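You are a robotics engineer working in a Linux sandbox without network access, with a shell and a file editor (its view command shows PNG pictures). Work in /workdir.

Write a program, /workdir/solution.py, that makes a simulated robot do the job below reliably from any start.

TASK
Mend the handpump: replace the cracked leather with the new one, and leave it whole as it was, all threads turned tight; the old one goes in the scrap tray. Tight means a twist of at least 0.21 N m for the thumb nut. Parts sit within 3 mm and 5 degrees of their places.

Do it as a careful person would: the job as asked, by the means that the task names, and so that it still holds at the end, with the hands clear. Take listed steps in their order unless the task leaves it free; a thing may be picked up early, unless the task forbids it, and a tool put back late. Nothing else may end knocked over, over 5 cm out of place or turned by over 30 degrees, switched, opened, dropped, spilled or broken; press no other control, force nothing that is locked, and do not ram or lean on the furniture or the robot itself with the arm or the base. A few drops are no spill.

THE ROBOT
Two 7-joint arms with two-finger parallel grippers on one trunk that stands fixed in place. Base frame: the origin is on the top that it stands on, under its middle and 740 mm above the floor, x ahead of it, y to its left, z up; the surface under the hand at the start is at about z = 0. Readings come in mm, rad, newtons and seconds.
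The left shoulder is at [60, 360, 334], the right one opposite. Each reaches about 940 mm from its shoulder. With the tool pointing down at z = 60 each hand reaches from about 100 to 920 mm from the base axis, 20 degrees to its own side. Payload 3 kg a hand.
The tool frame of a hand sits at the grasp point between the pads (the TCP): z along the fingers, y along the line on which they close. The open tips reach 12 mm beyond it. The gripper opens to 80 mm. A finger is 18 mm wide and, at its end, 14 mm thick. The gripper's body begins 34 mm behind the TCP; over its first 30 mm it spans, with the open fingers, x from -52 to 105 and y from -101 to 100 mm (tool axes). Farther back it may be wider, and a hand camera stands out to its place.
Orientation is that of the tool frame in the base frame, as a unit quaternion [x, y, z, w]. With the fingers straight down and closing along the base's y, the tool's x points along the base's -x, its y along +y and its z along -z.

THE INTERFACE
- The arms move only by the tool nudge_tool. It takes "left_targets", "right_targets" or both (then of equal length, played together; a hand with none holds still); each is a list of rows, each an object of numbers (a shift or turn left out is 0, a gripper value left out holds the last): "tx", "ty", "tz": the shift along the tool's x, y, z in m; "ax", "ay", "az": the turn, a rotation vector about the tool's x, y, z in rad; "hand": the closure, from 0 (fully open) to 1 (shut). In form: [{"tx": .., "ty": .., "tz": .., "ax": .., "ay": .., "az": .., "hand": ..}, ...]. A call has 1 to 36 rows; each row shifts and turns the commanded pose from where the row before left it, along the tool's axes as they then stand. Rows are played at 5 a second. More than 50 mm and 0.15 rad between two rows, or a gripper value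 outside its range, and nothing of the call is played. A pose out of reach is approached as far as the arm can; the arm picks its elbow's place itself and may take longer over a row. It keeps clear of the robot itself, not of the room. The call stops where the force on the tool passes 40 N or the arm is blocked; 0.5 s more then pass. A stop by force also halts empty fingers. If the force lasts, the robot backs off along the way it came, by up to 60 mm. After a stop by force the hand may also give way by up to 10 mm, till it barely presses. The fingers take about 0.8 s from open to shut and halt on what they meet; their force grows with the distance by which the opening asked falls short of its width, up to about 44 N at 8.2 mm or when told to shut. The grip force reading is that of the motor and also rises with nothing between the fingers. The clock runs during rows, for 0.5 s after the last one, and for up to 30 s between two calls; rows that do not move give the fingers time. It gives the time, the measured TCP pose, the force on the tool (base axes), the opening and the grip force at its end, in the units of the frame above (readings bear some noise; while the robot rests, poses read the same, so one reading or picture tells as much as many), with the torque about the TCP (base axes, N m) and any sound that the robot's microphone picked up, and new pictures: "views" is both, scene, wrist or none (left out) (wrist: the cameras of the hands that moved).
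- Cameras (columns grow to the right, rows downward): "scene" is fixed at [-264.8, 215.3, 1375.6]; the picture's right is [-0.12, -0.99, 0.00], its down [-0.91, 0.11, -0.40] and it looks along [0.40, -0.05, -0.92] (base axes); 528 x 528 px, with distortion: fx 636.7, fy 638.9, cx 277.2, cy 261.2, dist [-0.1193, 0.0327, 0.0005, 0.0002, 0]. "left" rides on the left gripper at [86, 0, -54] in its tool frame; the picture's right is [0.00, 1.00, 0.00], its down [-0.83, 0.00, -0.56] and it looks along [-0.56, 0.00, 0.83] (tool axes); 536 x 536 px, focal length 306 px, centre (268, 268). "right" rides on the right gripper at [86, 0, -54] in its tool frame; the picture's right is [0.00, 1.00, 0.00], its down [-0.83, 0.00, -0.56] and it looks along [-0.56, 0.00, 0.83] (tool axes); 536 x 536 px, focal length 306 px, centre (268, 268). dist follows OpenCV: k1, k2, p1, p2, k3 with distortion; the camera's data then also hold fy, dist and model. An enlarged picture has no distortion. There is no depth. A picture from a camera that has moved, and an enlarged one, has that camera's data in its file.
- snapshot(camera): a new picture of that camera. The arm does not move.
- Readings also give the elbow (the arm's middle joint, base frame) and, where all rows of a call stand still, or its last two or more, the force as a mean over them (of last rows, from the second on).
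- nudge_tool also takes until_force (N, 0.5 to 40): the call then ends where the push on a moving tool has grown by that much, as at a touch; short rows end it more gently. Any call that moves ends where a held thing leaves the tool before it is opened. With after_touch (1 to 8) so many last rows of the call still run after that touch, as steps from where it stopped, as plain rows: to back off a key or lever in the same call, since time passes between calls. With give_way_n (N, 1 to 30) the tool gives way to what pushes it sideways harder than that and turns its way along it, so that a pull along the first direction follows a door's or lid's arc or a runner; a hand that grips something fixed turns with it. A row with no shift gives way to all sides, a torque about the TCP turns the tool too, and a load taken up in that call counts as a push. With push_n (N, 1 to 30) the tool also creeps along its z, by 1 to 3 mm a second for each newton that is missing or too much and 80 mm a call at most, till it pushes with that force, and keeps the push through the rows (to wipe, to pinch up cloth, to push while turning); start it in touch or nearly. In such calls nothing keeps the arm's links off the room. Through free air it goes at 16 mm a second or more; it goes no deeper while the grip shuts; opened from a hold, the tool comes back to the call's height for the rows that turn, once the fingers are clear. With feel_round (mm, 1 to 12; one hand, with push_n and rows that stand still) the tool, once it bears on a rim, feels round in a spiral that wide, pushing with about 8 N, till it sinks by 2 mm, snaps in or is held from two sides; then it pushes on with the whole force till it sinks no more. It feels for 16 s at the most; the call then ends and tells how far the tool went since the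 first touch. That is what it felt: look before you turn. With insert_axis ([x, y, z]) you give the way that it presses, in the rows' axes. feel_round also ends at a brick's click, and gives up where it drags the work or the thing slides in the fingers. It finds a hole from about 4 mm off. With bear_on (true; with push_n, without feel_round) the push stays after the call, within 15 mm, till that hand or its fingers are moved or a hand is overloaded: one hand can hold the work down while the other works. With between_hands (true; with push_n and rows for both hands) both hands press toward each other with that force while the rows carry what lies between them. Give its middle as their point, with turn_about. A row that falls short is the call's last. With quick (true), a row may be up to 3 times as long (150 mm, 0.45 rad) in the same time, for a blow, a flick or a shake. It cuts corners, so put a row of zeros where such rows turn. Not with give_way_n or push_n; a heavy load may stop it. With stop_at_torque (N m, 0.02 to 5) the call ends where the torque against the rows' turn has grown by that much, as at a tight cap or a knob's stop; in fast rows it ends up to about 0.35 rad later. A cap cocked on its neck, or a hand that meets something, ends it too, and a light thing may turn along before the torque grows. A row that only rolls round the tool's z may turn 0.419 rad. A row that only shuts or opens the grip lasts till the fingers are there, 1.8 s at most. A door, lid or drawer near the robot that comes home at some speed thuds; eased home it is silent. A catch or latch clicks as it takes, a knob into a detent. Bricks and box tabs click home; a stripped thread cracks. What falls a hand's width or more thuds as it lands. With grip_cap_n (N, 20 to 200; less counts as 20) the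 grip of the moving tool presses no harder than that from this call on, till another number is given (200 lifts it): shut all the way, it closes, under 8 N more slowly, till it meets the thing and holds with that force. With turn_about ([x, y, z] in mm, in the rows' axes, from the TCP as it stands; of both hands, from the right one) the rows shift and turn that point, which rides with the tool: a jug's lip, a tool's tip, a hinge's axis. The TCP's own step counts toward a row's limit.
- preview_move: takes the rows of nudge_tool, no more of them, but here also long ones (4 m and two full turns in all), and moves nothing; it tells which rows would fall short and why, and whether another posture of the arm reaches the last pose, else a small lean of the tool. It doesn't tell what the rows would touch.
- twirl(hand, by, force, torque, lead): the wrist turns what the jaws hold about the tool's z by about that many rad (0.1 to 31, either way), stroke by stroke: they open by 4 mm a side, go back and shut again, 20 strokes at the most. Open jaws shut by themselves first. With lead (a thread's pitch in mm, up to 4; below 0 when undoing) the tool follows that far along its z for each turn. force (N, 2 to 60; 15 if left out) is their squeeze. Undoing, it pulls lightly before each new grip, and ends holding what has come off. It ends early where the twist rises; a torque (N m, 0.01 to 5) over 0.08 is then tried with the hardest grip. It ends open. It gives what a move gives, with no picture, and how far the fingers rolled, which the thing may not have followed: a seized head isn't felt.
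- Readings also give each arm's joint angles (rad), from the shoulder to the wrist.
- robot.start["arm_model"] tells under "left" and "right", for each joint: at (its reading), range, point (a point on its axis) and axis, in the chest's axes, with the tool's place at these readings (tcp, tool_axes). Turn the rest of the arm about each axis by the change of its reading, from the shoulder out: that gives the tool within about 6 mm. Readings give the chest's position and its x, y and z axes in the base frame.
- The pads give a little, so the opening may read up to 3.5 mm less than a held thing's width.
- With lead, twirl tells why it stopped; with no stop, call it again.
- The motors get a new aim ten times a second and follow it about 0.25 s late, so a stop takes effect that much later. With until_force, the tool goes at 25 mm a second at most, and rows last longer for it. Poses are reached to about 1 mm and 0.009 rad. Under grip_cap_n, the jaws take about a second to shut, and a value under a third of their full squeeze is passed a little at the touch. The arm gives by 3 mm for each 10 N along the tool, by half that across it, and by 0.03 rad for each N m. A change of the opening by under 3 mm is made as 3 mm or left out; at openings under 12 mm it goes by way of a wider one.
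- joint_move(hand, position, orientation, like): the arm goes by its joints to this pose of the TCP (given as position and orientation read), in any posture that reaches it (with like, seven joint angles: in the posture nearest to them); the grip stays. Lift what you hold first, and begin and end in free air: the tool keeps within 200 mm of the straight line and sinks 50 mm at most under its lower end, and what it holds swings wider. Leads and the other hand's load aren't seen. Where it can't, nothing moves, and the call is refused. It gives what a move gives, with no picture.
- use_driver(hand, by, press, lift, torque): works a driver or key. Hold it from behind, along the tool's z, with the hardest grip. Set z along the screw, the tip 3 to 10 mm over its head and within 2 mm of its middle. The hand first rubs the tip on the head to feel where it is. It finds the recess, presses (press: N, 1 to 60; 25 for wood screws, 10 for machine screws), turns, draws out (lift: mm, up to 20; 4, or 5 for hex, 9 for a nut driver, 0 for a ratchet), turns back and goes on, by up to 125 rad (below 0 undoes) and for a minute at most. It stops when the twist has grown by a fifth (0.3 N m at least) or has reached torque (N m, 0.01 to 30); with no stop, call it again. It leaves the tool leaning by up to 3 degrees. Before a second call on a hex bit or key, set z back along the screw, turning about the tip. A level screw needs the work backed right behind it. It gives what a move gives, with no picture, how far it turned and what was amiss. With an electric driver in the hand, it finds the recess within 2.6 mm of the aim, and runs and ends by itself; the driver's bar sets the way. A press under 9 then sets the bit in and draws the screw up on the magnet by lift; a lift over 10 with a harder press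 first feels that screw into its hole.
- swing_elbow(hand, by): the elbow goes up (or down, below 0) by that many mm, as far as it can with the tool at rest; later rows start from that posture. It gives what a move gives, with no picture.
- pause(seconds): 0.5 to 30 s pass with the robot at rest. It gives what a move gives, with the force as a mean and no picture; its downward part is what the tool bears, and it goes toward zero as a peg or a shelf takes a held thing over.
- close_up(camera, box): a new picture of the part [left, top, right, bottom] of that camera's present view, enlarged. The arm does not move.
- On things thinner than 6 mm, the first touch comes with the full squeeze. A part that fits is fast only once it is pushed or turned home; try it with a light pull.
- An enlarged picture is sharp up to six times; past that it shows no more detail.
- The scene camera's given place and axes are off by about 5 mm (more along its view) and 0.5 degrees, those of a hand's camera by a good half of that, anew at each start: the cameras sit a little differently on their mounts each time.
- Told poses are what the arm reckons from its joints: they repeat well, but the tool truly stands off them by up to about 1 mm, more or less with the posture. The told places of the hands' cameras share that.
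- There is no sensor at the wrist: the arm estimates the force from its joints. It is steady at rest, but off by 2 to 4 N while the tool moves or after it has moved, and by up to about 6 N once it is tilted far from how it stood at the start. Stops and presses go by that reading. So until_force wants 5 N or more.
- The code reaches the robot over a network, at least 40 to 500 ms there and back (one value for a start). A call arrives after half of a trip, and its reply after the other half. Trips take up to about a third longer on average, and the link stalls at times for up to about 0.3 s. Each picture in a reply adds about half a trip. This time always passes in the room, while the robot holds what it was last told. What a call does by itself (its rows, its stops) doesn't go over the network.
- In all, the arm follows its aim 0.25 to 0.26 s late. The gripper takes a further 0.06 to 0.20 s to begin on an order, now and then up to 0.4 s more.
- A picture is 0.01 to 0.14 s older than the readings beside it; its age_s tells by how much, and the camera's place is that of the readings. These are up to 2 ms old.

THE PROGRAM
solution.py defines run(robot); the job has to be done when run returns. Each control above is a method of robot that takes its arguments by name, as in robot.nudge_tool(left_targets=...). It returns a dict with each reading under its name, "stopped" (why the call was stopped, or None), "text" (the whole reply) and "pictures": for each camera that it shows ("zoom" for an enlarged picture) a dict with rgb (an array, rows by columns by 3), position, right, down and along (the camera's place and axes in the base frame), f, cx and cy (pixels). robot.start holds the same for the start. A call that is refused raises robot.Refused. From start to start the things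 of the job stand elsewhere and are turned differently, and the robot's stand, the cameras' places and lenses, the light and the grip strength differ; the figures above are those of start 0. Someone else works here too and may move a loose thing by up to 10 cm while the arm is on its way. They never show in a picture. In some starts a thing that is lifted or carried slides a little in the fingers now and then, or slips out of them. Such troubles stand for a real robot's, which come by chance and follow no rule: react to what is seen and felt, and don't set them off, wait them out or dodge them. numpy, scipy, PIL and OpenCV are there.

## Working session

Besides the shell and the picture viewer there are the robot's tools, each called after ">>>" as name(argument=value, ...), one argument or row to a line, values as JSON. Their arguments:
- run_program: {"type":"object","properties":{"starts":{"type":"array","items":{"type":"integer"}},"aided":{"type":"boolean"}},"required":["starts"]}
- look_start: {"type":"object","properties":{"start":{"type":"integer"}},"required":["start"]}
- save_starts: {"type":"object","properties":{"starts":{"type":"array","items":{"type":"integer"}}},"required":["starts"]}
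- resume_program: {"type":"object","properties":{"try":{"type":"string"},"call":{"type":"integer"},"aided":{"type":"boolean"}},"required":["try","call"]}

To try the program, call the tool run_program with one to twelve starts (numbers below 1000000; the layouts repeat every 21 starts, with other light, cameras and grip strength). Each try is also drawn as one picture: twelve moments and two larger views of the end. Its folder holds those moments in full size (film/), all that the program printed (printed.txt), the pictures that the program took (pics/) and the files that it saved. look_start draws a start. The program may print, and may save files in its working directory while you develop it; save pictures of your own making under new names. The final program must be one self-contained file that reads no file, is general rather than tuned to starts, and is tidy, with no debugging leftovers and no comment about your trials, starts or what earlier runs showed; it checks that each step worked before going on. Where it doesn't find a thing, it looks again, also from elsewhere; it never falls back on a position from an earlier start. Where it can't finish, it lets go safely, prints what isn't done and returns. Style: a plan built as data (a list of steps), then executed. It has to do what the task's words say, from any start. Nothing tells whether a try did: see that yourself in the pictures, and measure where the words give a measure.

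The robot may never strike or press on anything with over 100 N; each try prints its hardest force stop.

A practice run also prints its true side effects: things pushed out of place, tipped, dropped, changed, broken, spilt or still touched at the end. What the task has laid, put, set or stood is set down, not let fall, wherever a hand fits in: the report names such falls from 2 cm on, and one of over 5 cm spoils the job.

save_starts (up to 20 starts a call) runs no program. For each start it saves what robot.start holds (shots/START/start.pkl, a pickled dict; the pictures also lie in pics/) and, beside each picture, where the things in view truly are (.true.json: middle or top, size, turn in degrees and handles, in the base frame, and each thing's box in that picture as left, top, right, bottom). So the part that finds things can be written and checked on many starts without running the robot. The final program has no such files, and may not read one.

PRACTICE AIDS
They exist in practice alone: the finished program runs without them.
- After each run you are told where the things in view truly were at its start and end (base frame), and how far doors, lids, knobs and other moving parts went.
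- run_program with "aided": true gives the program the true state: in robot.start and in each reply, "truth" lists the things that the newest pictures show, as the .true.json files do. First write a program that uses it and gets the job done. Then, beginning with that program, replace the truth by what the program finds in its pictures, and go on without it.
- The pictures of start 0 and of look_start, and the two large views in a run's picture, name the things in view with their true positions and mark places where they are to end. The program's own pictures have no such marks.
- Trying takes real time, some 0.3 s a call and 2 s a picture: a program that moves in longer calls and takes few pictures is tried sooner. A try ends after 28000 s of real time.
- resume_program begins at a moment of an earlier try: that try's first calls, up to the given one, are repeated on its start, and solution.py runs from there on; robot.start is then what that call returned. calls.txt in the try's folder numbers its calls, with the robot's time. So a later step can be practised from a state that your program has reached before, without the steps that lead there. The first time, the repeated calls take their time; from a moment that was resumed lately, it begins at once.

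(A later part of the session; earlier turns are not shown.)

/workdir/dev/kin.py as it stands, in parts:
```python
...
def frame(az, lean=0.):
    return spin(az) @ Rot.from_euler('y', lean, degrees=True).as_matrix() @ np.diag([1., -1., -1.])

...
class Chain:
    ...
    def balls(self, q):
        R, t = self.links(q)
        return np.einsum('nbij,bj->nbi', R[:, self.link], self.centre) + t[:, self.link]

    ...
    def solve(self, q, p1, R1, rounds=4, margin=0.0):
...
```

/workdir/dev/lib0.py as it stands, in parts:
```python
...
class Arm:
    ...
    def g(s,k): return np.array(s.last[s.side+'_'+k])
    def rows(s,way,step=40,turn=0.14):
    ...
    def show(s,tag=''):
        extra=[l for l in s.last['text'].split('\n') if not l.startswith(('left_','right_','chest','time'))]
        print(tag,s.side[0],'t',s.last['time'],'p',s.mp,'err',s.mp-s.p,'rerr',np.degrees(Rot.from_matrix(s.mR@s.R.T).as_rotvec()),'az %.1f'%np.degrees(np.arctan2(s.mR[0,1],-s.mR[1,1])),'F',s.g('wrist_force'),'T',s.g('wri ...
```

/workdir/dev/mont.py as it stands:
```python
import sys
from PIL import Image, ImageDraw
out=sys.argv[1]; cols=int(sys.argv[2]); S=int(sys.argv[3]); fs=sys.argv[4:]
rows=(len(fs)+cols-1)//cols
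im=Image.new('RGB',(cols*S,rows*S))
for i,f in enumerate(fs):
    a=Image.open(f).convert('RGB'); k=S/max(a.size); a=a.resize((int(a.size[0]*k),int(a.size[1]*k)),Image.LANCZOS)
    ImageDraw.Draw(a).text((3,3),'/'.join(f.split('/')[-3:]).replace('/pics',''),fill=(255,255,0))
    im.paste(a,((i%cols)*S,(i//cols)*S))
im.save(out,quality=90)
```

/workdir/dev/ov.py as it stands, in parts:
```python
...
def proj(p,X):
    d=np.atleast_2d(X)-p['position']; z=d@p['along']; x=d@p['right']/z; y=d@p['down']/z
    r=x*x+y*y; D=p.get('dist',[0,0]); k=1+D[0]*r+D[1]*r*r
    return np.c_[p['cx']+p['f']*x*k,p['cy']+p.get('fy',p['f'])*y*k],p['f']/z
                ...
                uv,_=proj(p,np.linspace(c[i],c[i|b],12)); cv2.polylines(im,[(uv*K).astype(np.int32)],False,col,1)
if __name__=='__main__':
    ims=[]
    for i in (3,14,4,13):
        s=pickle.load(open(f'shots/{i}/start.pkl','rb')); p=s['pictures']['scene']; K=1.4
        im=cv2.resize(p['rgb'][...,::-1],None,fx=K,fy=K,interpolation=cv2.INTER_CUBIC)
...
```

View /workdir/dev/v.jpg

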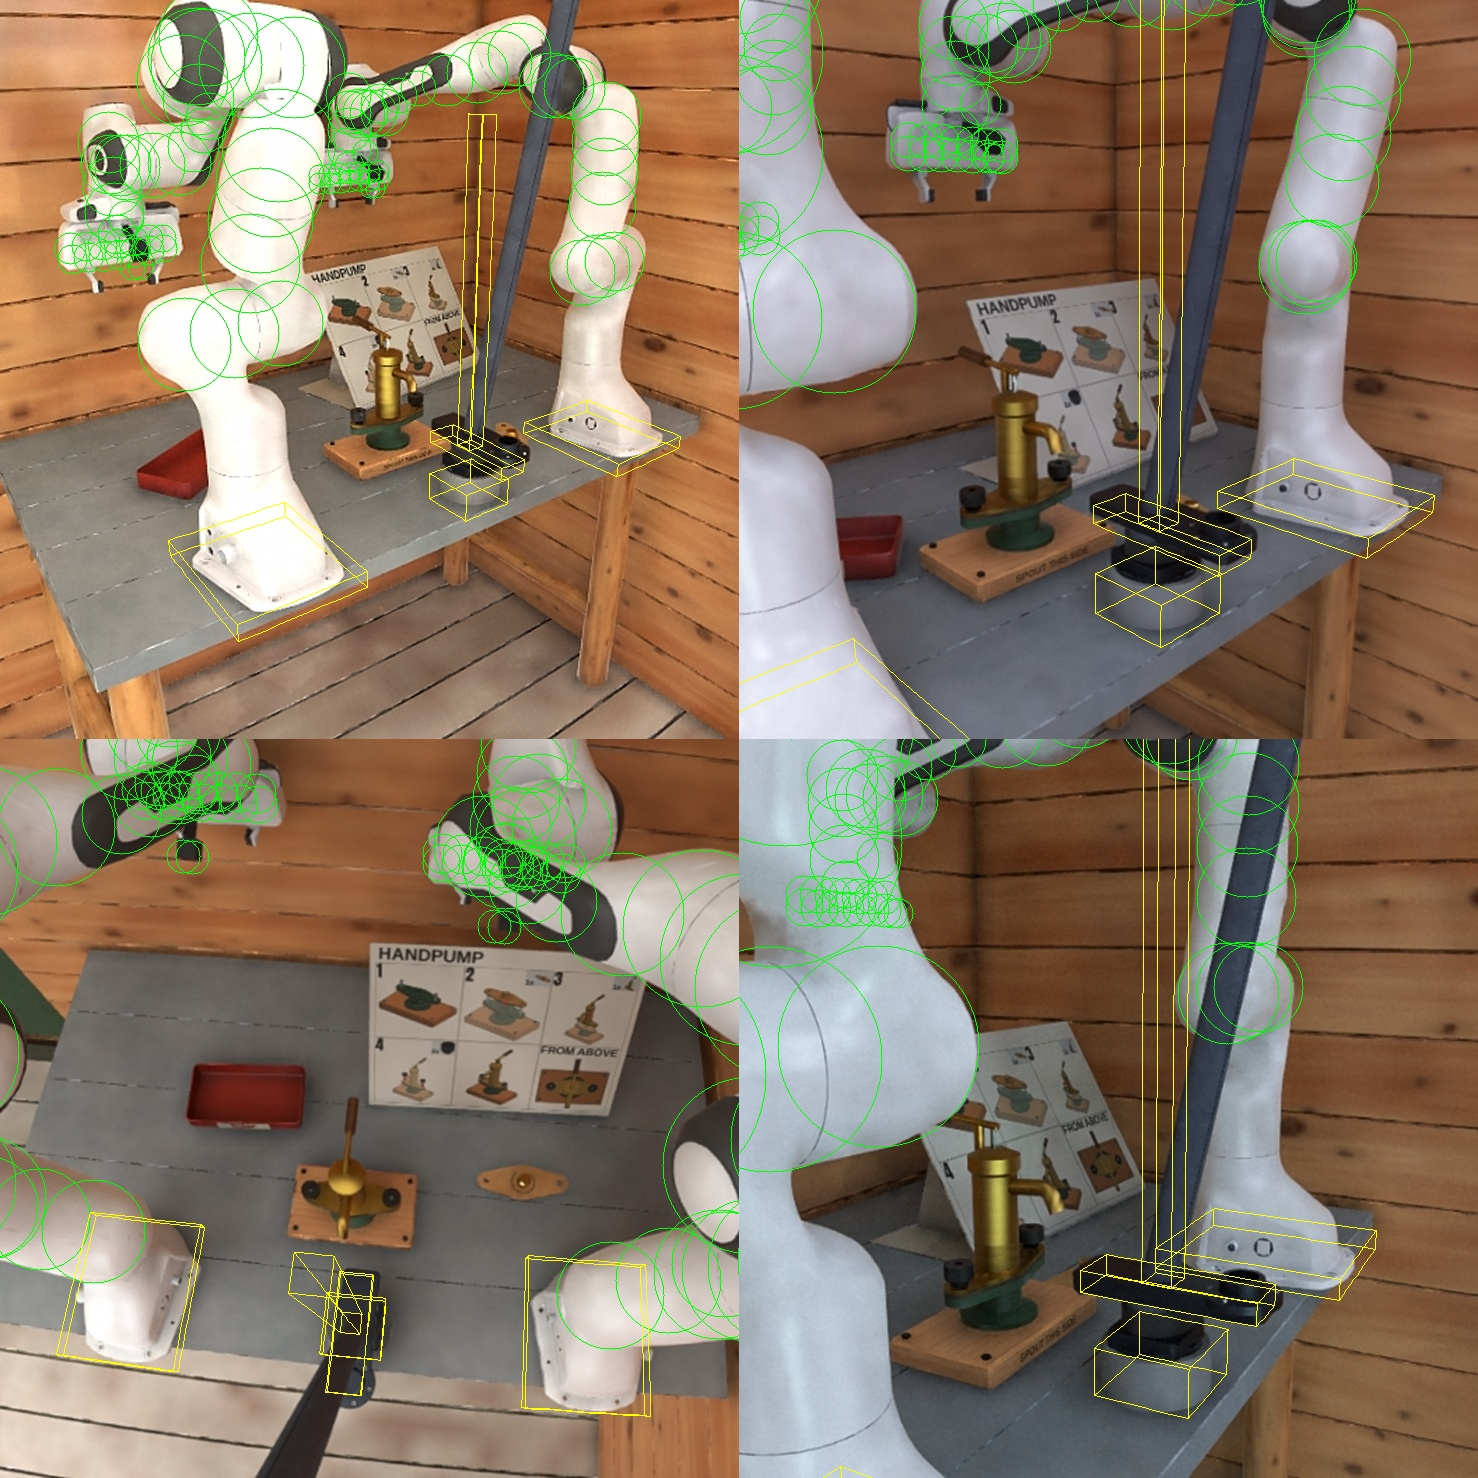

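```bash
cd /workdir; cat > dev/ortho.py <<'E'
import sys,pickle,cv2,json; sys.path.insert(0,'dev')
from ov import *
def truth(i):
    th={}
    for k in (i%21,i%21+21):
        if k>39: continue
        for c in ['scene','left','right']:
            for t in json.load(open(f'shots/{k}/pics/000_{c}.true.json'))['things']: th[t['name']]=t
    return th
if __name__=='__main__':
    ims=[]
    for i in (0,1,2,4,12,17):
        s=pickle.load(open(f'shots/{i}/start.pkl','rb')); p=s['pictures']['scene']
        xs=np.arange(850,-250,-2.6); ys=np.arange(750,-750,-2.6); X,Y=np.meshgrid(xs,ys,indexing='ij')
        uv,_=proj(p,np.c_[X.ravel(),Y.ravel(),0*X.ravel()]); uv=uv.reshape(*X.shape,2).astype(np.float32)
        im=cv2.remap(p['rgb'][...,::-1].copy(),uv[...,0],uv[...,1],cv2.INTER_LINEAR)
        for x in range(-200,900,200): cv2.line(im,(0,int((850-x)/2.6)),(999,int((850-x)/2.6)),(0,255,255),1); cv2.putText(im,str(x),(0,int((850-x)/2.6)),0,0.4,(0,255,0))
        for y in range(-600,700,200): cv2.line(im,(int((750-y)/2.6),0),(int((750-y)/2.6),999),(0,255,255),1); cv2.putText(im,str(y),(int((750-y)/2.6),12),0,0.4,(0,255,0))
        cv2.putText(im,str(i)+str(truth(i)['cracked leather']['centre'] if 'cracked leather' in truth(i) else ''),(5,415),0,0.5,(0,255,0))
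        ims.append(im)
    cv2.imwrite('dev/v.jpg',np.vstack([np.hstack(ims[:2]),np.hstack(ims[2:4]),np.hstack(ims[4:])]))
    for i in range(21):
        t=truth(i); print(i,[(k[:9],v['centre'][:2],v['yaw']) for k,v in t.items() if k in('scrap tray',)])
E
python3 dev/ortho.py
```

```text
0 [('scrap tra', [272.0, 355.0], -116.0)]
1 []
2 [('scrap tra', [221.0, 189.0], -78.0)]
3 [('scrap tra', [331.0, 333.0], -59.0)]
4 [('scrap tra', [360.0, 238.0], -86.0)]
5 [('scrap tra', [316.0, 150.0], -114.0)]
6 [('scrap tra', [237.0, 291.0], -118.0)]
7 [('scrap tra', [339.0, 266.0], -64.0)]
8 [('scrap tra', [268.0, 255.0], -72.0)]
9 []
10 [('scrap tra', [264.0, 240.0], -62.0)]
11 [('scrap tra', [315.0, 225.0], -92.0)]
12 [('scrap tra', [252.0, 263.0], -78.0)]
13 [('scrap tra', [243.0, 283.0], -126.0)]
14 [('scrap tra', [339.0, 215.0], -125.0)]
15 [('scrap tra', [241.0, 350.0], -75.0)]
16 [('scrap tra', [308.0, 334.0], -120.0)]
17 [('scrap tra', [278.0, 275.0], -79.0)]
18 [('scrap tra', [366.0, 209.0], -92.0)]
19 []
20 [('scrap tra', [290.0, 234.0], -62.0)]
```

View /workdir/dev/v.jpg

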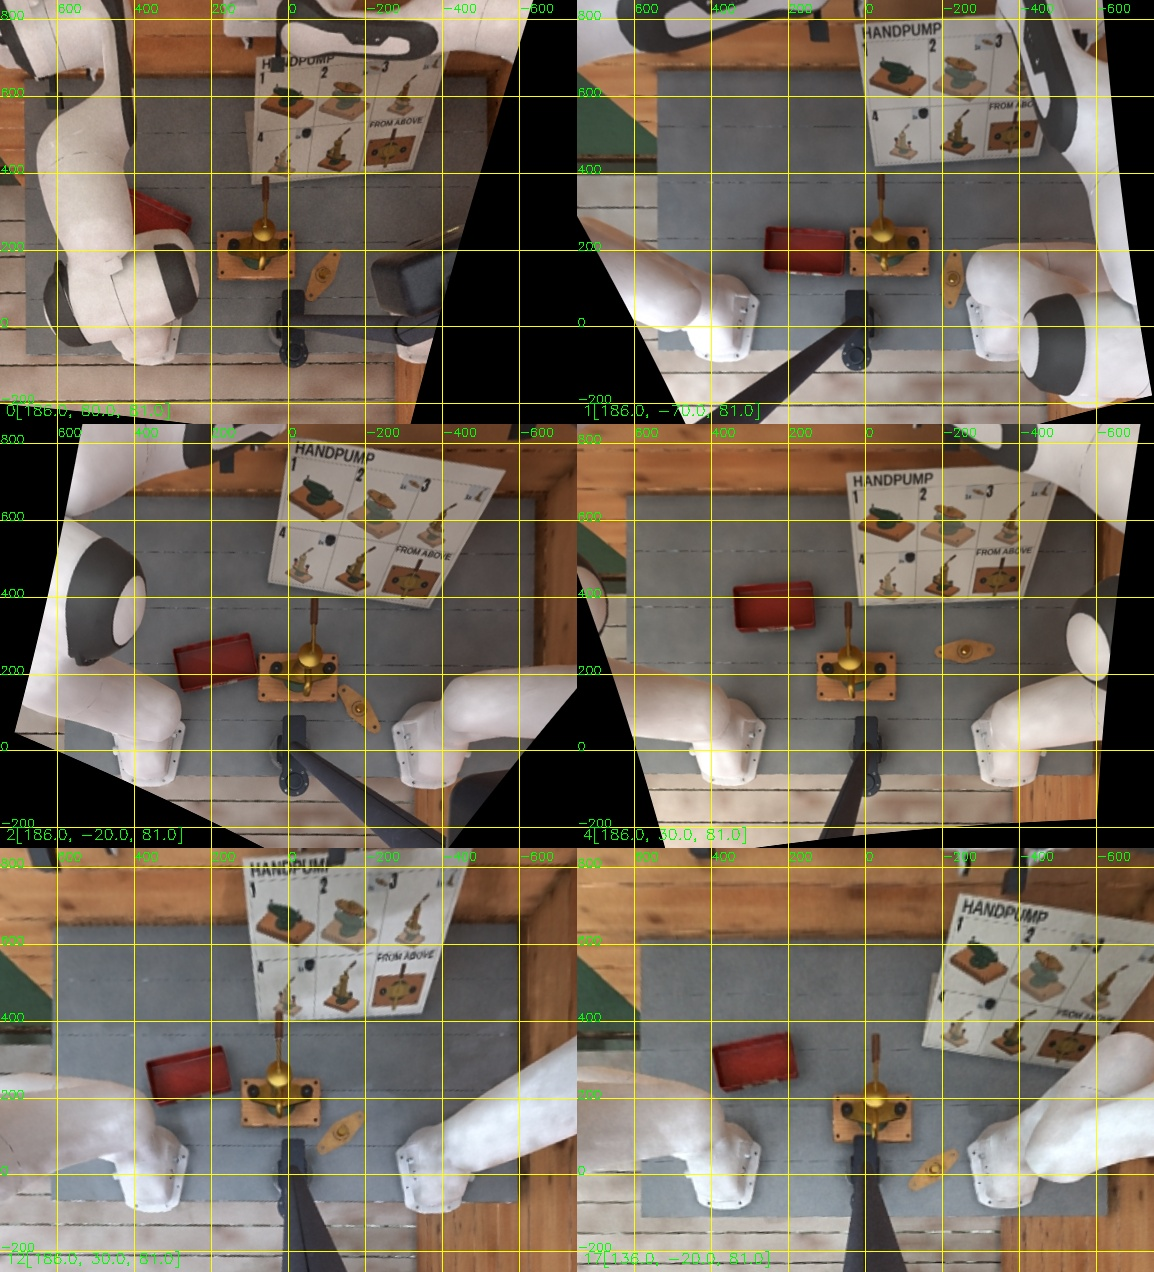

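```bash
cd /workdir
cat > dev/exp5.py <<'E'
def run(robot):
    L=Arm(robot,'left'); R=Arm(robot,'right')
    log=[]
    def both(pl,Fl,pr,Fr,views='none'):
        a,_,_=L.rows([(pl,Fl)]); b,_,_=R.rows([(pr,Fr)]); n=max(len(a),len(b))
        a+=[{'tx':0.}]*(n-len(a)); b+=[{'tx':0.}]*(n-len(b))
        r=robot.nudge_tool(left_targets=a,right_targets=b,views=views)
        for A,p,F in ((L,pl,Fl),(R,pr,Fr)):
            q0=A.g('joint angles'); log.append((A.side,q0,A.p,A.R,np.array(p,float),F,np.array(r[A.side+'_joint angles'])))
            A.last=r; A.p=np.array(p,float); A.R=F
            if np.linalg.norm(A.mp-A.p)>3: A.show('short')
    both([L.p[0],max(L.p[1],220),400],frame(180),[R.p[0],min(R.p[1],-200),400],frame(180))
    both([290,200,400],frame(180,-25),[290,-170,400],frame(180,-25),'wrist')
    both([330,230,380],frame(150,-10),[330,-120,380],frame(210,-10),'wrist')
    pickle.dump(log,open('log.pkl','wb'))
E
cat dev/lib0.py dev/exp5.py > solution.py
```

```text
(no output)
```

>>> run_program(
  starts=[1,2,3,5,6,9,13,15,16,17,18,19],
  aided=true,
)

```text
start 1: the program ran to its end; ended at 7 s after 3 calls; force stops 0; side effects: none; picture: runs/008_start1/film.png
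truly, at the start (base frame, mm): new leather middle [120.0, -231.0, 11.0], turned -6.0 degrees; brass pump middle [197.0, -70.0, 156.0], turned -90.0 degrees; thumb nut middle [186.0, -8.0, 89.0], turned -90.0 degrees; thumb nut middle [186.0, -132.0, 89.0], turned -90.0 degrees; cracked leather middle [186.0, -70.0, 81.0], turned -90.0 degrees; scrap top [185.0, 143.0, 4.0], turned -94.0 degrees; pump leaflet middle [518.0, -236.0, 133.0], turned -86.0 degrees
truly, at the end (base frame, mm): new leather middle [120.0, -231.0, 11.0], turned -6.0 degrees; brass pump middle [197.0, -70.0, 156.0], turned -90.0 degrees; thumb nut middle [186.0, -8.0, 89.0], turned -90.0 degrees; thumb nut middle [186.0, -132.0, 89.0], turned -90.0 degrees; cracked leather middle [186.0, -70.0, 81.0], turned -90.0 degrees; scrap top [185.0, 143.0, 4.0], turned -94.0 degrees; pump leaflet middle [518.0, -236.0, 133.0], turned -86.0 degrees; scrap tray middle [185.0, 143.0, 16.0], turned -94.0 degrees

start 2: the program ran to its end; ended at 5 s after 3 calls; force stops 0; side effects: none; picture: runs/008_start2/film.png
truly, at the start (base frame, mm): new leather middle [111.0, -181.0, 11.0], turned -140.0 degrees; brass pump middle [197.0, -20.0, 156.0], turned -90.0 degrees; thumb nut middle [186.0, 42.0, 89.0], turned -90.0 degrees; thumb nut middle [186.0, -82.0, 89.0], turned -90.0 degrees; cracked leather middle [186.0, -20.0, 81.0], turned -90.0 degrees; scrap top [221.0, 189.0, 4.0], turned -78.0 degrees; pump leaflet middle [496.0, -164.0, 133.0], turned -99.0 degrees; scrap tray middle [221.0, 189.0, 16.0], turned -78.0 degrees
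truly, at the end (base frame, mm): new leather middle [111.0, -181.0, 11.0], turned -140.0 degrees; brass pump middle [197.0, -20.0, 156.0], turned -90.0 degrees; thumb nut middle [186.0, 42.0, 89.0], turned -90.0 degrees; thumb nut middle [186.0, -82.0, 89.0], turned -90.0 degrees; cracked leather middle [186.0, -20.0, 81.0], turned -90.0 degrees; scrap top [221.0, 189.0, 4.0], turned -78.0 degrees; pump leaflet middle [496.0, -164.0, 133.0], turned -99.0 degrees; scrap tray middle [221.0, 189.0, 16.0], turned -78.0 degrees

start 3: the program ran to its end; ended at 5 s after 3 calls; force stops 0; side effects: none; picture: runs/008_start3/film.png
truly, at the start (base frame, mm): new leather middle [90.0, -187.0, 11.0], turned 150.0 degrees; brass pump middle [197.0, 30.0, 156.0], turned -90.0 degrees; thumb nut middle [186.0, 92.0, 89.0], turned -90.0 degrees; thumb nut middle [186.0, -32.0, 89.0], turned -90.0 degrees; cracked leather middle [186.0, 30.0, 81.0], turned -90.0 degrees; scrap top [331.0, 333.0, 4.0], turned -59.0 degrees; pump leaflet middle [500.0, -216.0, 133.0], turned -80.0 degrees; scrap tray middle [331.0, 333.0, 16.0], turned -59.0 degrees
truly, at the end (base frame, mm): new leather middle [90.0, -187.0, 11.0], turned 150.0 degrees; brass pump middle [197.0, 30.0, 156.0], turned -90.0 degrees; thumb nut middle [186.0, 92.0, 89.0], turned -90.0 degrees; thumb nut middle [186.0, -32.0, 89.0], turned -90.0 degrees; cracked leather middle [186.0, 30.0, 81.0], turned -90.0 degrees; scrap top [331.0, 333.0, 4.0], turned -59.0 degrees; pump leaflet middle [500.0, -216.0, 133.0], turned -80.0 degrees; scrap tray middle [331.0, 333.0, 16.0], turned -59.0 degrees

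start 5: the program ran to its end; ended at 7 s after 3 calls; force stops 0; side effects: none; picture: runs/008_start5/film.png
truly, at the start (base frame, mm): new leather middle [-2.0, -198.0, 11.0], turned -107.0 degrees; brass pump middle [147.0, -20.0, 156.0], turned -90.0 degrees; thumb nut middle [136.0, 42.0, 89.0], turned -90.0 degrees; thumb nut middle [136.0, -82.0, 89.0], turned -90.0 degrees; cracked leather middle [136.0, -20.0, 81.0], turned -90.0 degrees; pump leaflet middle [427.0, -310.0, 133.0], turned -81.0 degrees
truly, at the end (base frame, mm): new leather middle [-2.0, -198.0, 11.0], turned -107.0 degrees; brass pump middle [147.0, -20.0, 156.0], turned -90.0 degrees; thumb nut middle [136.0, 42.0, 89.0], turned -90.0 degrees; thumb nut middle [136.0, -82.0, 89.0], turned -90.0 degrees; cracked leather middle [136.0, -20.0, 81.0], turned -90.0 degrees; scrap top [316.0, 150.0, 4.0], turned -114.0 degrees; pump leaflet middle [427.0, -310.0, 133.0], turned -81.0 degrees; scrap tray middle [316.0, 150.0, 16.0], turned -114.0 degrees

start 6: the program ran to its end; ended at 5 s after 3 calls; force stops 0; side effects: none; picture: runs/008_start6/film.png
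truly, at the start (base frame, mm): new leather middle [75.0, -217.0, 11.0], turned -32.0 degrees; brass pump middle [147.0, -20.0, 156.0], turned -90.0 degrees; thumb nut middle [136.0, 42.0, 89.0], turned -90.0 degrees; thumb nut middle [136.0, -82.0, 89.0], turned -90.0 degrees; cracked leather middle [136.0, -20.0, 81.0], turned -90.0 degrees; scrap top [237.0, 291.0, 4.0], turned -118.0 degrees; pump leaflet middle [398.0, -177.0, 133.0], turned -98.0 degrees
truly, at the end (base frame, mm): new leather middle [75.0, -217.0, 11.0], turned -32.0 degrees; brass pump middle [147.0, -20.0, 156.0], turned -90.0 degrees; thumb nut middle [136.0, 42.0, 89.0], turned -90.0 degrees; thumb nut middle [136.0, -82.0, 89.0], turned -90.0 degrees; cracked leather middle [136.0, -20.0, 81.0], turned -90.0 degrees; scrap top [237.0, 291.0, 4.0], turned -118.0 degrees; pump leaflet middle [398.0, -177.0, 133.0], turned -98.0 degrees; scrap tray middle [237.0, 291.0, 16.0], turned -118.0 degrees

start 9: the program ran to its end; ended at 6 s after 3 calls; force stops 0; side effects: none; picture: runs/008_start9/film.png
truly, at the start (base frame, mm): new leather middle [111.0, -164.0, 11.0], turned 61.0 degrees; brass pump middle [197.0, 30.0, 156.0], turned -90.0 degrees; thumb nut middle [186.0, 92.0, 89.0], turned -90.0 degrees; thumb nut middle [186.0, -32.0, 89.0], turned -90.0 degrees; scrap top [289.0, 223.0, 4.0], turned -69.0 degrees; pump leaflet middle [369.0, -321.0, 133.0], turned -102.0 degrees
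truly, at the end (base frame, mm): new leather middle [111.0, -164.0, 11.0], turned 61.0 degrees; brass pump middle [197.0, 30.0, 156.0], turned -90.0 degrees; thumb nut middle [186.0, 92.0, 89.0], turned -90.0 degrees; thumb nut middle [186.0, -32.0, 89.0], turned -90.0 degrees; cracked leather middle [186.0, 30.0, 81.0], turned -90.0 degrees; scrap top [289.0, 223.0, 4.0], turned -69.0 degrees; pump leaflet middle [369.0, -321.0, 133.0], turned -102.0 degrees; scrap tray middle [289.0, 223.0, 16.0], turned -69.0 degrees
short l t 3.1 p [402.9 234.8 399.4] err [112.9  34.8  -0.6] rerr [  0.05 -10.64   0.22] az -179.8 F [0.8 0.9 0.3] T [-0.33 -0.03 -0.04] w 80.0 0.0 stopped in row 7 (right hand): the arm was blocked (forearm on something ou ['the right forearm leant on something, up to 33 N', 'head pan, tilt: [-0.093, 1.201]', 'stops so far: 1']
short r t 3.1 p [ 300.9 -172.1  399.3] err [10.9 -2.1 -0.7] rerr [-0.39 -2.04 -0.15] az 179.8 F [-0.6 -0.6 -0.4] T [ 0.23 -0.05 -0.14] w 80.0 0.1 stopped in row 7 (right hand): the arm was blocked (forearm on something ou ['the right forearm leant on something, up to 33 N', 'head pan, tilt: [-0.093, 1.201]', 'stops so far: 1']
short l t 5.2 p [446.5 265.5 387.4] err [116.5  35.5   7.4] rerr [  0.02 -10.36  -0.14] az 150.3 F [ 1.3 -1.5  2.2] T [-0.09 -0.01  0.06] w 80.0 0.1  ['the right forearm leant on something, up to 5 N', 'head pan, tilt: [-0.093, 1.201]', 'stops so far: 1']
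short r t 5.2 p [ 342.1 -121.8  380.9] err [12.1 -1.8  0.9] rerr [-0.34 -2.01  0.11] az -149.9 F [-1.8 -0.8 -0.2] T [ 0.03 -0.31 -0.14] w 80.0 0.1  ['the right forearm leant on something, up to 5 N', 'head pan, tilt: [-0.093, 1.201]', 'stops so far: 1']

start 13: the program ran to its end; ended at 6 s after 3 calls; force stops 0; side effects: none; picture: runs/008_start13/film.png
truly, at the start (base frame, mm): new leather middle [187.0, -209.0, 11.0], turned -110.0 degrees; brass pump middle [197.0, -20.0, 156.0], turned -90.0 degrees; thumb nut middle [186.0, 42.0, 89.0], turned -90.0 degrees; thumb nut middle [186.0, -82.0, 89.0], turned -90.0 degrees; cracked leather middle [186.0, -20.0, 81.0], turned -90.0 degrees; pump leaflet middle [400.0, -382.0, 133.0], turned -93.0 degrees
truly, at the end (base frame, mm): new leather middle [187.0, -209.0, 11.0], turned -110.0 degrees; brass pump middle [197.0, -20.0, 156.0], turned -90.0 degrees; thumb nut middle [186.0, 42.0, 89.0], turned -90.0 degrees; thumb nut middle [186.0, -82.0, 89.0], turned -90.0 degrees; cracked leather middle [186.0, -20.0, 81.0], turned -90.0 degrees; scrap top [243.0, 283.0, 4.0], turned -126.0 degrees; scrap tray middle [243.0, 283.0, 16.0], turned -126.0 degrees; pump leaflet middle [400.0, -382.0, 133.0], turned -93.0 degrees

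start 15: the program ran to its end; ended at 6 s after 3 calls; force stops 0; side effects: none; picture: runs/008_start15/film.png
truly, at the start (base frame, mm): new leather middle [170.0, -113.0, 11.0], turned -43.0 degrees; brass pump middle [147.0, 80.0, 156.0], turned -90.0 degrees; thumb nut middle [136.0, 142.0, 89.0], turned -90.0 degrees; thumb nut middle [136.0, 18.0, 89.0], turned -90.0 degrees; cracked leather middle [136.0, 80.0, 81.0], turned -90.0 degrees; scrap top [241.0, 350.0, 4.0], turned -75.0 degrees; pump leaflet middle [446.0, -100.0, 133.0], turned -91.0 degrees; scrap tray middle [241.0, 350.0, 16.0], turned -75.0 degrees
truly, at the end (base frame, mm): new leather middle [170.0, -113.0, 11.0], turned -43.0 degrees; brass pump middle [147.0, 80.0, 156.0], turned -90.0 degrees; thumb nut middle [136.0, 142.0, 89.0], turned -90.0 degrees; thumb nut middle [136.0, 18.0, 89.0], turned -90.0 degrees; cracked leather middle [136.0, 80.0, 81.0], turned -90.0 degrees; scrap top [241.0, 350.0, 4.0], turned -75.0 degrees; pump leaflet middle [446.0, -100.0, 133.0], turned -91.0 degrees; scrap tray middle [241.0, 350.0, 16.0], turned -75.0 degrees

start 16: the program ran to its end; ended at 8 s after 3 calls; force stops 0; side effects: none; picture: runs/008_start16/film.png
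truly, at the start (base frame, mm): new leather middle [78.0, -171.0, 11.0], turned -126.0 degrees; brass pump middle [147.0, 80.0, 156.0], turned -90.0 degrees; thumb nut middle [136.0, 142.0, 89.0], turned -90.0 degrees; thumb nut middle [136.0, 18.0, 89.0], turned -90.0 degrees; cracked leather middle [136.0, 80.0, 81.0], turned -90.0 degrees; scrap top [308.0, 334.0, 4.0], turned -120.0 degrees; pump leaflet middle [414.0, -194.0, 133.0], turned -107.0 degrees; scrap tray middle [308.0, 334.0, 16.0], turned -120.0 degrees
truly, at the end (base frame, mm): new leather middle [78.0, -171.0, 11.0], turned -126.0 degrees; brass pump middle [147.0, 80.0, 156.0], turned -90.0 degrees; thumb nut middle [136.0, 142.0, 89.0], turned -90.0 degrees; thumb nut middle [136.0, 18.0, 89.0], turned -90.0 degrees; cracked leather middle [136.0, 80.0, 81.0], turned -90.0 degrees; scrap top [308.0, 334.0, 4.0], turned -120.0 degrees; pump leaflet middle [414.0, -194.0, 133.0], turned -107.0 degrees; scrap tray middle [308.0, 334.0, 16.0], turned -120.0 degrees

start 17: the program ran to its end; ended at 4 s after 3 calls; force stops 0; side effects: none; picture: runs/008_start17/film.png
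truly, at the start (base frame, mm): new leather middle [7.0, -177.0, 11.0], turned -53.0 degrees; brass pump middle [147.0, -20.0, 156.0], turned -90.0 degrees; thumb nut middle [136.0, 42.0, 89.0], turned -90.0 degrees; thumb nut middle [136.0, -82.0, 89.0], turned -90.0 degrees; scrap top [278.0, 275.0, 4.0], turned -79.0 degrees; pump leaflet middle [387.0, -370.0, 133.0], turned -99.0 degrees; scrap tray middle [278.0, 275.0, 16.0], turned -79.0 degrees
truly, at the end (base frame, mm): new leather middle [7.0, -177.0, 11.0], turned -53.0 degrees; brass pump middle [147.0, -20.0, 156.0], turned -90.0 degrees; thumb nut middle [136.0, 42.0, 89.0], turned -90.0 degrees; thumb nut middle [136.0, -82.0, 89.0], turned -90.0 degrees; cracked leather middle [136.0, -20.0, 81.0], turned -90.0 degrees; scrap top [278.0, 275.0, 4.0], turned -79.0 degrees; scrap tray middle [278.0, 275.0, 16.0], turned -79.0 degrees; pump leaflet middle [387.0, -370.0, 133.0], turned -99.0 degrees

start 18: the program ran to its end; ended at 6 s after 3 calls; force stops 0; side effects: none; picture: runs/008_start18/film.png
truly, at the start (base frame, mm): new leather middle [173.0, -226.0, 11.0], turned -79.0 degrees; brass pump middle [197.0, 30.0, 156.0], turned -90.0 degrees; thumb nut middle [186.0, 92.0, 89.0], turned -90.0 degrees; thumb nut middle [186.0, -32.0, 89.0], turned -90.0 degrees; cracked leather middle [186.0, 30.0, 81.0], turned -90.0 degrees; scrap top [366.0, 209.0, 4.0], turned -92.0 degrees; pump leaflet middle [477.0, -202.0, 133.0], turned -75.0 degrees; scrap tray middle [366.0, 209.0, 16.0], turned -92.0 degrees
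truly, at the end (base frame, mm): new leather middle [173.0, -226.0, 11.0], turned -79.0 degrees; brass pump middle [197.0, 30.0, 156.0], turned -90.0 degrees; thumb nut middle [186.0, 92.0, 89.0], turned -90.0 degrees; thumb nut middle [186.0, -32.0, 89.0], turned -90.0 degrees; cracked leather middle [186.0, 30.0, 81.0], turned -90.0 degrees; scrap top [366.0, 209.0, 4.0], turned -92.0 degrees; pump leaflet middle [477.0, -202.0, 133.0], turned -75.0 degrees; scrap tray middle [366.0, 209.0, 16.0], turned -92.0 degrees

start 19: the program ran to its end; ended at 7 s after 3 calls; force stops 0; side effects: none; picture: runs/008_start19/film.png
truly, at the start (base frame, mm): new leather middle [226.0, -304.0, 11.0], turned 153.0 degrees; brass pump middle [197.0, -70.0, 156.0], turned -90.0 degrees; thumb nut middle [186.0, -8.0, 89.0], turned -90.0 degrees; thumb nut middle [186.0, -132.0, 89.0], turned -90.0 degrees; cracked leather middle [186.0, -70.0, 81.0], turned -90.0 degrees; pump leaflet middle [499.0, -307.0, 133.0], turned -98.0 degrees
truly, at the end (base frame, mm): new leather middle [226.0, -304.0, 11.0], turned 153.0 degrees; brass pump middle [197.0, -70.0, 156.0], turned -90.0 degrees; thumb nut middle [186.0, -8.0, 89.0], turned -90.0 degrees; thumb nut middle [186.0, -132.0, 89.0], turned -90.0 degrees; cracked leather middle [186.0, -70.0, 81.0], turned -90.0 degrees; scrap top [228.0, 203.0, 4.0], turned -57.0 degrees; pump leaflet middle [499.0, -307.0, 133.0], turned -98.0 degrees; scrap tray middle [228.0, 203.0, 16.0], turned -57.0 degrees
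```

```bash
cd /workdir; ls runs/008_start1 runs/008_start1/pics; python3 dev/mont.py dev/v.jpg 4 400 runs/008_start{1,3,5,16}/pics/002_{left,right}.png runs/008_start{9,19}/pics/003_{left,right}.png
```

```text
runs/008_start1:
calls.txt
film
film.png
log.pkl
pics
printed.txt
solution.py

runs/008_start1/pics:
000_left.json
000_left.png
000_right.json
000_right.png
000_scene.json
000_scene.png
002_left.json
002_left.png
002_right.json
002_right.png
003_left.json
003_left.png
003_right.json
003_right.png
```

View /workdir/dev/v.jpg

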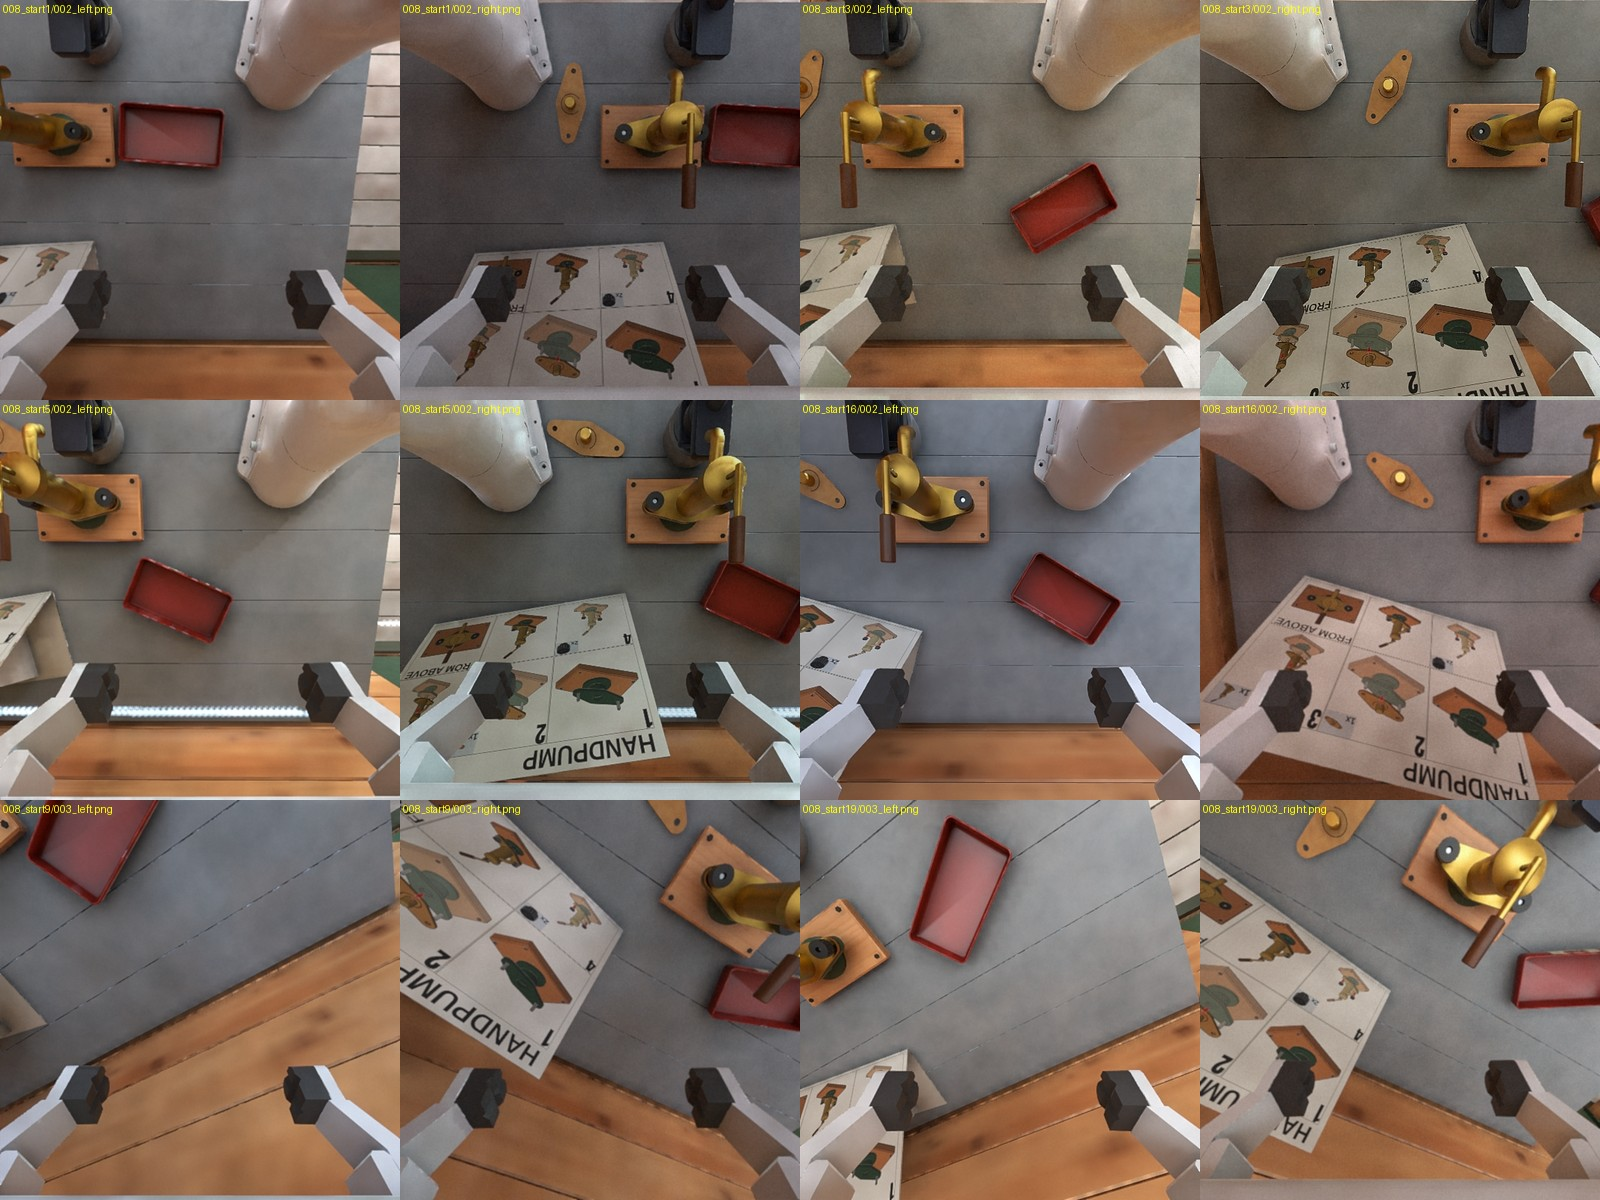

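```bash
cd /workdir
python3 - <<'E'
import pickle,sys; sys.path.insert(0,'dev')
from kin import *
np.set_printoptions(precision=2,suppress=True,linewidth=200)
for i in (9,1,2,3,5,6,13,15,16,17,18,19):
    s=pickle.load(open(f'shots/{i}/start.pkl','rb')); C={k:Chain(s,k) for k in('left','right')}
    for side,q0,p0,R0,p1,R1,q1 in pickle.load(open(f'runs/008_start{i}/log.pkl','rb'))[2:]:
        c=C[side]; q=q0; rv=Rot.from_matrix(R0.T@R1).as_rotvec()
        for t in np.linspace(0,1,21)[1:]: q,e=c.solve(q,p0+(p1-p0)*t,R0@Rot.from_rotvec(rv*t).as_matrix(),2)
        B=c.balls(q1)[0]
        if i in (9,1,3,16): print(i,side,q0,'->',q1,'pred',q[0],'elbow',B[8].round(),'ymin',(B[:,1]-c.radius).min().round(),'zmax',(B[:,2]+c.radius).max().round())
        else: print(i,side[0],np.abs(q1-q[0]).max().round(2),B[8].round(),end='; ')
    print()
print([ (i,'head' in pickle.load(open(f'shots/{i}/start.pkl','rb'))['text']) for i in range(40)])
print(pickle.load(open(f'shots/9/start.pkl','rb'))['text'][-200:])
E
python3 dev/mont.py dev/v.jpg 1 1100 runs/008_start9/film.png
```

```text
9 left [ 0.08 -0.15  0.07  2.07  0.01  1.22  0.14] -> [ 0.15 -0.45  0.13  2.32  0.12  1.52  0.25] pred [ 0.23 -0.64  0.18  2.45  0.26  1.74  0.35] elbow [ -6. 359. 654.] ymin 129.0 zmax 772.0
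9 right [ 1.06 -0.48 -0.59  2.29 -0.27  1.27  0.61] -> [ 1.13 -0.66 -0.48  2.42 -0.02  1.62  0.79] pred [ 1.12 -0.67 -0.47  2.43  0.02  1.64  0.78] elbow [  36. -500.  628.] ymin -596.0 zmax 748.0
9 left [ 0.15 -0.45  0.13  2.32  0.12  1.52  0.25] -> [ 0.2  -0.5   0.07  2.43 -0.07  1.21 -0.23] pred [ 0.31 -0.71  0.12  2.56  0.05  1.46 -0.14] elbow [-20. 371. 651.] ymin 146.0 zmax 763.0
9 right [ 1.13 -0.66 -0.48  2.42 -0.02  1.62  0.79] -> [ 1.26 -0.56 -0.48  2.4  -0.22  1.4   0.4 ] pred [ 1.28 -0.57 -0.48  2.41 -0.19  1.42  0.41] elbow [  64. -473.  640.] ymin -565.0 zmax 755.0

1 left [ 0.43 -0.35 -0.1   2.26 -0.04  1.23  0.34] -> [ 0.51 -0.63 -0.04  2.46  0.17  1.7   0.48] pred [ 0.51 -0.63 -0.04  2.45  0.18  1.7   0.47] elbow [-43. 422. 638.] ymin 98.0 zmax 759.0
1 right [ 0.02 -0.67 -0.02  2.52 -0.01  1.29  0.01] -> [ 0.21 -0.6   0.26  2.42  0.31  1.72  0.38] pred [ 0.21 -0.6   0.26  2.41  0.31  1.72  0.38] elbow [ -56. -363.  639.] ymin -486.0 zmax 760.0
1 left [ 0.51 -0.63 -0.04  2.46  0.17  1.7   0.48] -> [ 0.58 -0.71 -0.1   2.56 -0.07  1.46 -0.  ] pred [ 0.59 -0.71 -0.11  2.56 -0.07  1.46  0.  ] elbow [-57. 446. 627.] ymin 131.0 zmax 746.0
1 right [ 0.21 -0.6   0.26  2.42  0.31  1.72  0.38] -> [ 0.33 -0.53  0.33  2.41  0.18  1.42  0.03] pred [ 0.32 -0.53  0.33  2.41  0.18  1.42  0.03] elbow [ -37. -365.  646.] ymin -484.0 zmax 760.0

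2 l 0.01 [-56. 395. 637.]; 2 r 0.01 [ -53. -371.  640.]; 2 l 0.0 [-70. 418. 628.]; 2 r 0.0 [ -33. -370.  647.]; 
3 left [-0.08 -0.54  0.01  2.42  0.01  1.25 -0.07] -> [ 0.12 -0.65  0.28  2.44  0.29  1.76  0.3 ] pred [ 0.11 -0.65  0.28  2.44  0.3   1.76  0.29] elbow [-69. 352. 634.] ymin 97.0 zmax 756.0
3 right [ 0.23 -0.01  0.07  1.9   0.    1.24  0.29] -> [ 0.34 -0.59  0.15  2.42  0.28  1.7   0.44] pred [ 0.35 -0.59  0.15  2.42  0.27  1.7   0.44] elbow [ -47. -385.  641.] ymin -491.0 zmax 762.0
3 left [ 0.12 -0.65  0.28  2.44  0.29  1.76  0.3 ] -> [ 0.21 -0.73  0.2   2.56  0.1   1.47 -0.2 ] pred [ 0.21 -0.72  0.2   2.56  0.1   1.47 -0.2 ] elbow [-89. 375. 624.] ymin 114.0 zmax 743.0
3 right [ 0.34 -0.59  0.15  2.42  0.28  1.7   0.44] -> [ 0.45 -0.52  0.22  2.41  0.13  1.41  0.08] pred [ 0.46 -0.51  0.22  2.41  0.13  1.41  0.08] elbow [ -25. -381.  648.] ymin -482.0 zmax 763.0

5 l 0.01 [-57. 392. 637.]; 5 r 0.01 [ -56. -362.  639.]; 5 l 0.01 [-72. 415. 628.]; 5 r 0.0 [ -36. -363.  646.]; 
6 l 0.01 [-55. 393. 638.]; 6 r 0.01 [  36. -502.  627.]; 6 l 0.0 [-70. 416. 628.]; 6 r 0.01 [  66. -475.  640.]; 
13 l 0.0 [-61. 382. 637.]; 13 r 0.01 [ -53. -372.  640.]; 13 l 0.0 [-76. 405. 627.]; 13 r 0.01 [ -31. -371.  647.]; 
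15 l 0.01 [-73. 343. 632.]; 15 r 0.01 [ -26. -418.  644.]; 15 l 0.01 [-91. 366. 624.]; 15 r 0.01 [  -3. -407.  651.]; 
16 left [-0.53 -0.78  0.05  2.59  0.04  1.33 -0.5 ] -> [-0.3  -0.77  0.58  2.42  0.43  1.85  0.07] pred [-0.29 -0.77  0.57  2.42  0.43  1.85  0.08] elbow [-90. 266. 608.] ymin 78.0 zmax 732.0
16 right [ 0.45 -0.33 -0.08  2.24 -0.03  1.23  0.39] -> [ 0.57 -0.58 -0.03  2.42  0.21  1.68  0.53] pred [ 0.55 -0.58 -0.01  2.42  0.21  1.68  0.52] elbow [ -26. -418.  644.] ymin -522.0 zmax 764.0
16 left [-0.3  -0.77  0.58  2.42  0.43  1.85  0.07] -> [-0.17 -0.82  0.49  2.55  0.29  1.52 -0.41] pred [-0.19 -0.82  0.51  2.55  0.3   1.52 -0.42] elbow [-112.  291.  603.] ymin 93.0 zmax 723.0
16 right [ 0.57 -0.58 -0.03  2.42  0.21  1.68  0.53] -> [ 0.68 -0.5   0.03  2.41  0.04  1.4   0.17] pred [ 0.68 -0.5   0.02  2.42  0.04  1.4   0.17] elbow [  -3. -407.  651.] ymin -506.0 zmax 765.0

17 l 0.0 [-61. 381. 637.]; 17 r 0.01 [  20. -485.  633.]; 17 l 0.01 [-76. 403. 628.]; 17 r 0.0 [  49. -462.  644.]; 
18 l 0.0 [-64. 372. 636.]; 18 r 0.0 [ -50. -376.  641.]; 18 l 0.0 [-81. 395. 627.]; 18 r 0.0 [ -30. -375.  648.]; 
19 l 0.01 [-46. 413. 638.]; 19 r 0.01 [ -65. -341.  635.]; 19 l 0.01 [-61. 437. 627.]; 19 r 0.01 [ -48. -346.  642.]; 
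[(0, False), (1, False), (2, False), (3, False), (4, False), (5, False), (6, False), (7, True), (8, False), (9, True), (10, False), (11, False), (12, True), (13, False), (14, False), (15, False), (16, False), (17, True), (18, False), (19, False), (20, False), (21, True), (22, False), (23, False), (24, False), (25, False), (26, False), (27, False), (28, True), (29, True), (30, True), (31, True), (32, False), (33, True), (34, False), (35, False), (36, False), (37, False), (38, False), (39, False)]
.347, -0.22, 1.096, 0.665]
right_elbow: [84.2, -419.9, 654.0]
chest position: [-0.0, -0.1, 334.0]
chest axes: [[1.0, -0.0002, 0.0], [0.0002, 1.0, 0.0], [0.0, 0.0, 1.0]]
head pan, tilt: [-0.093, 1.201]
```

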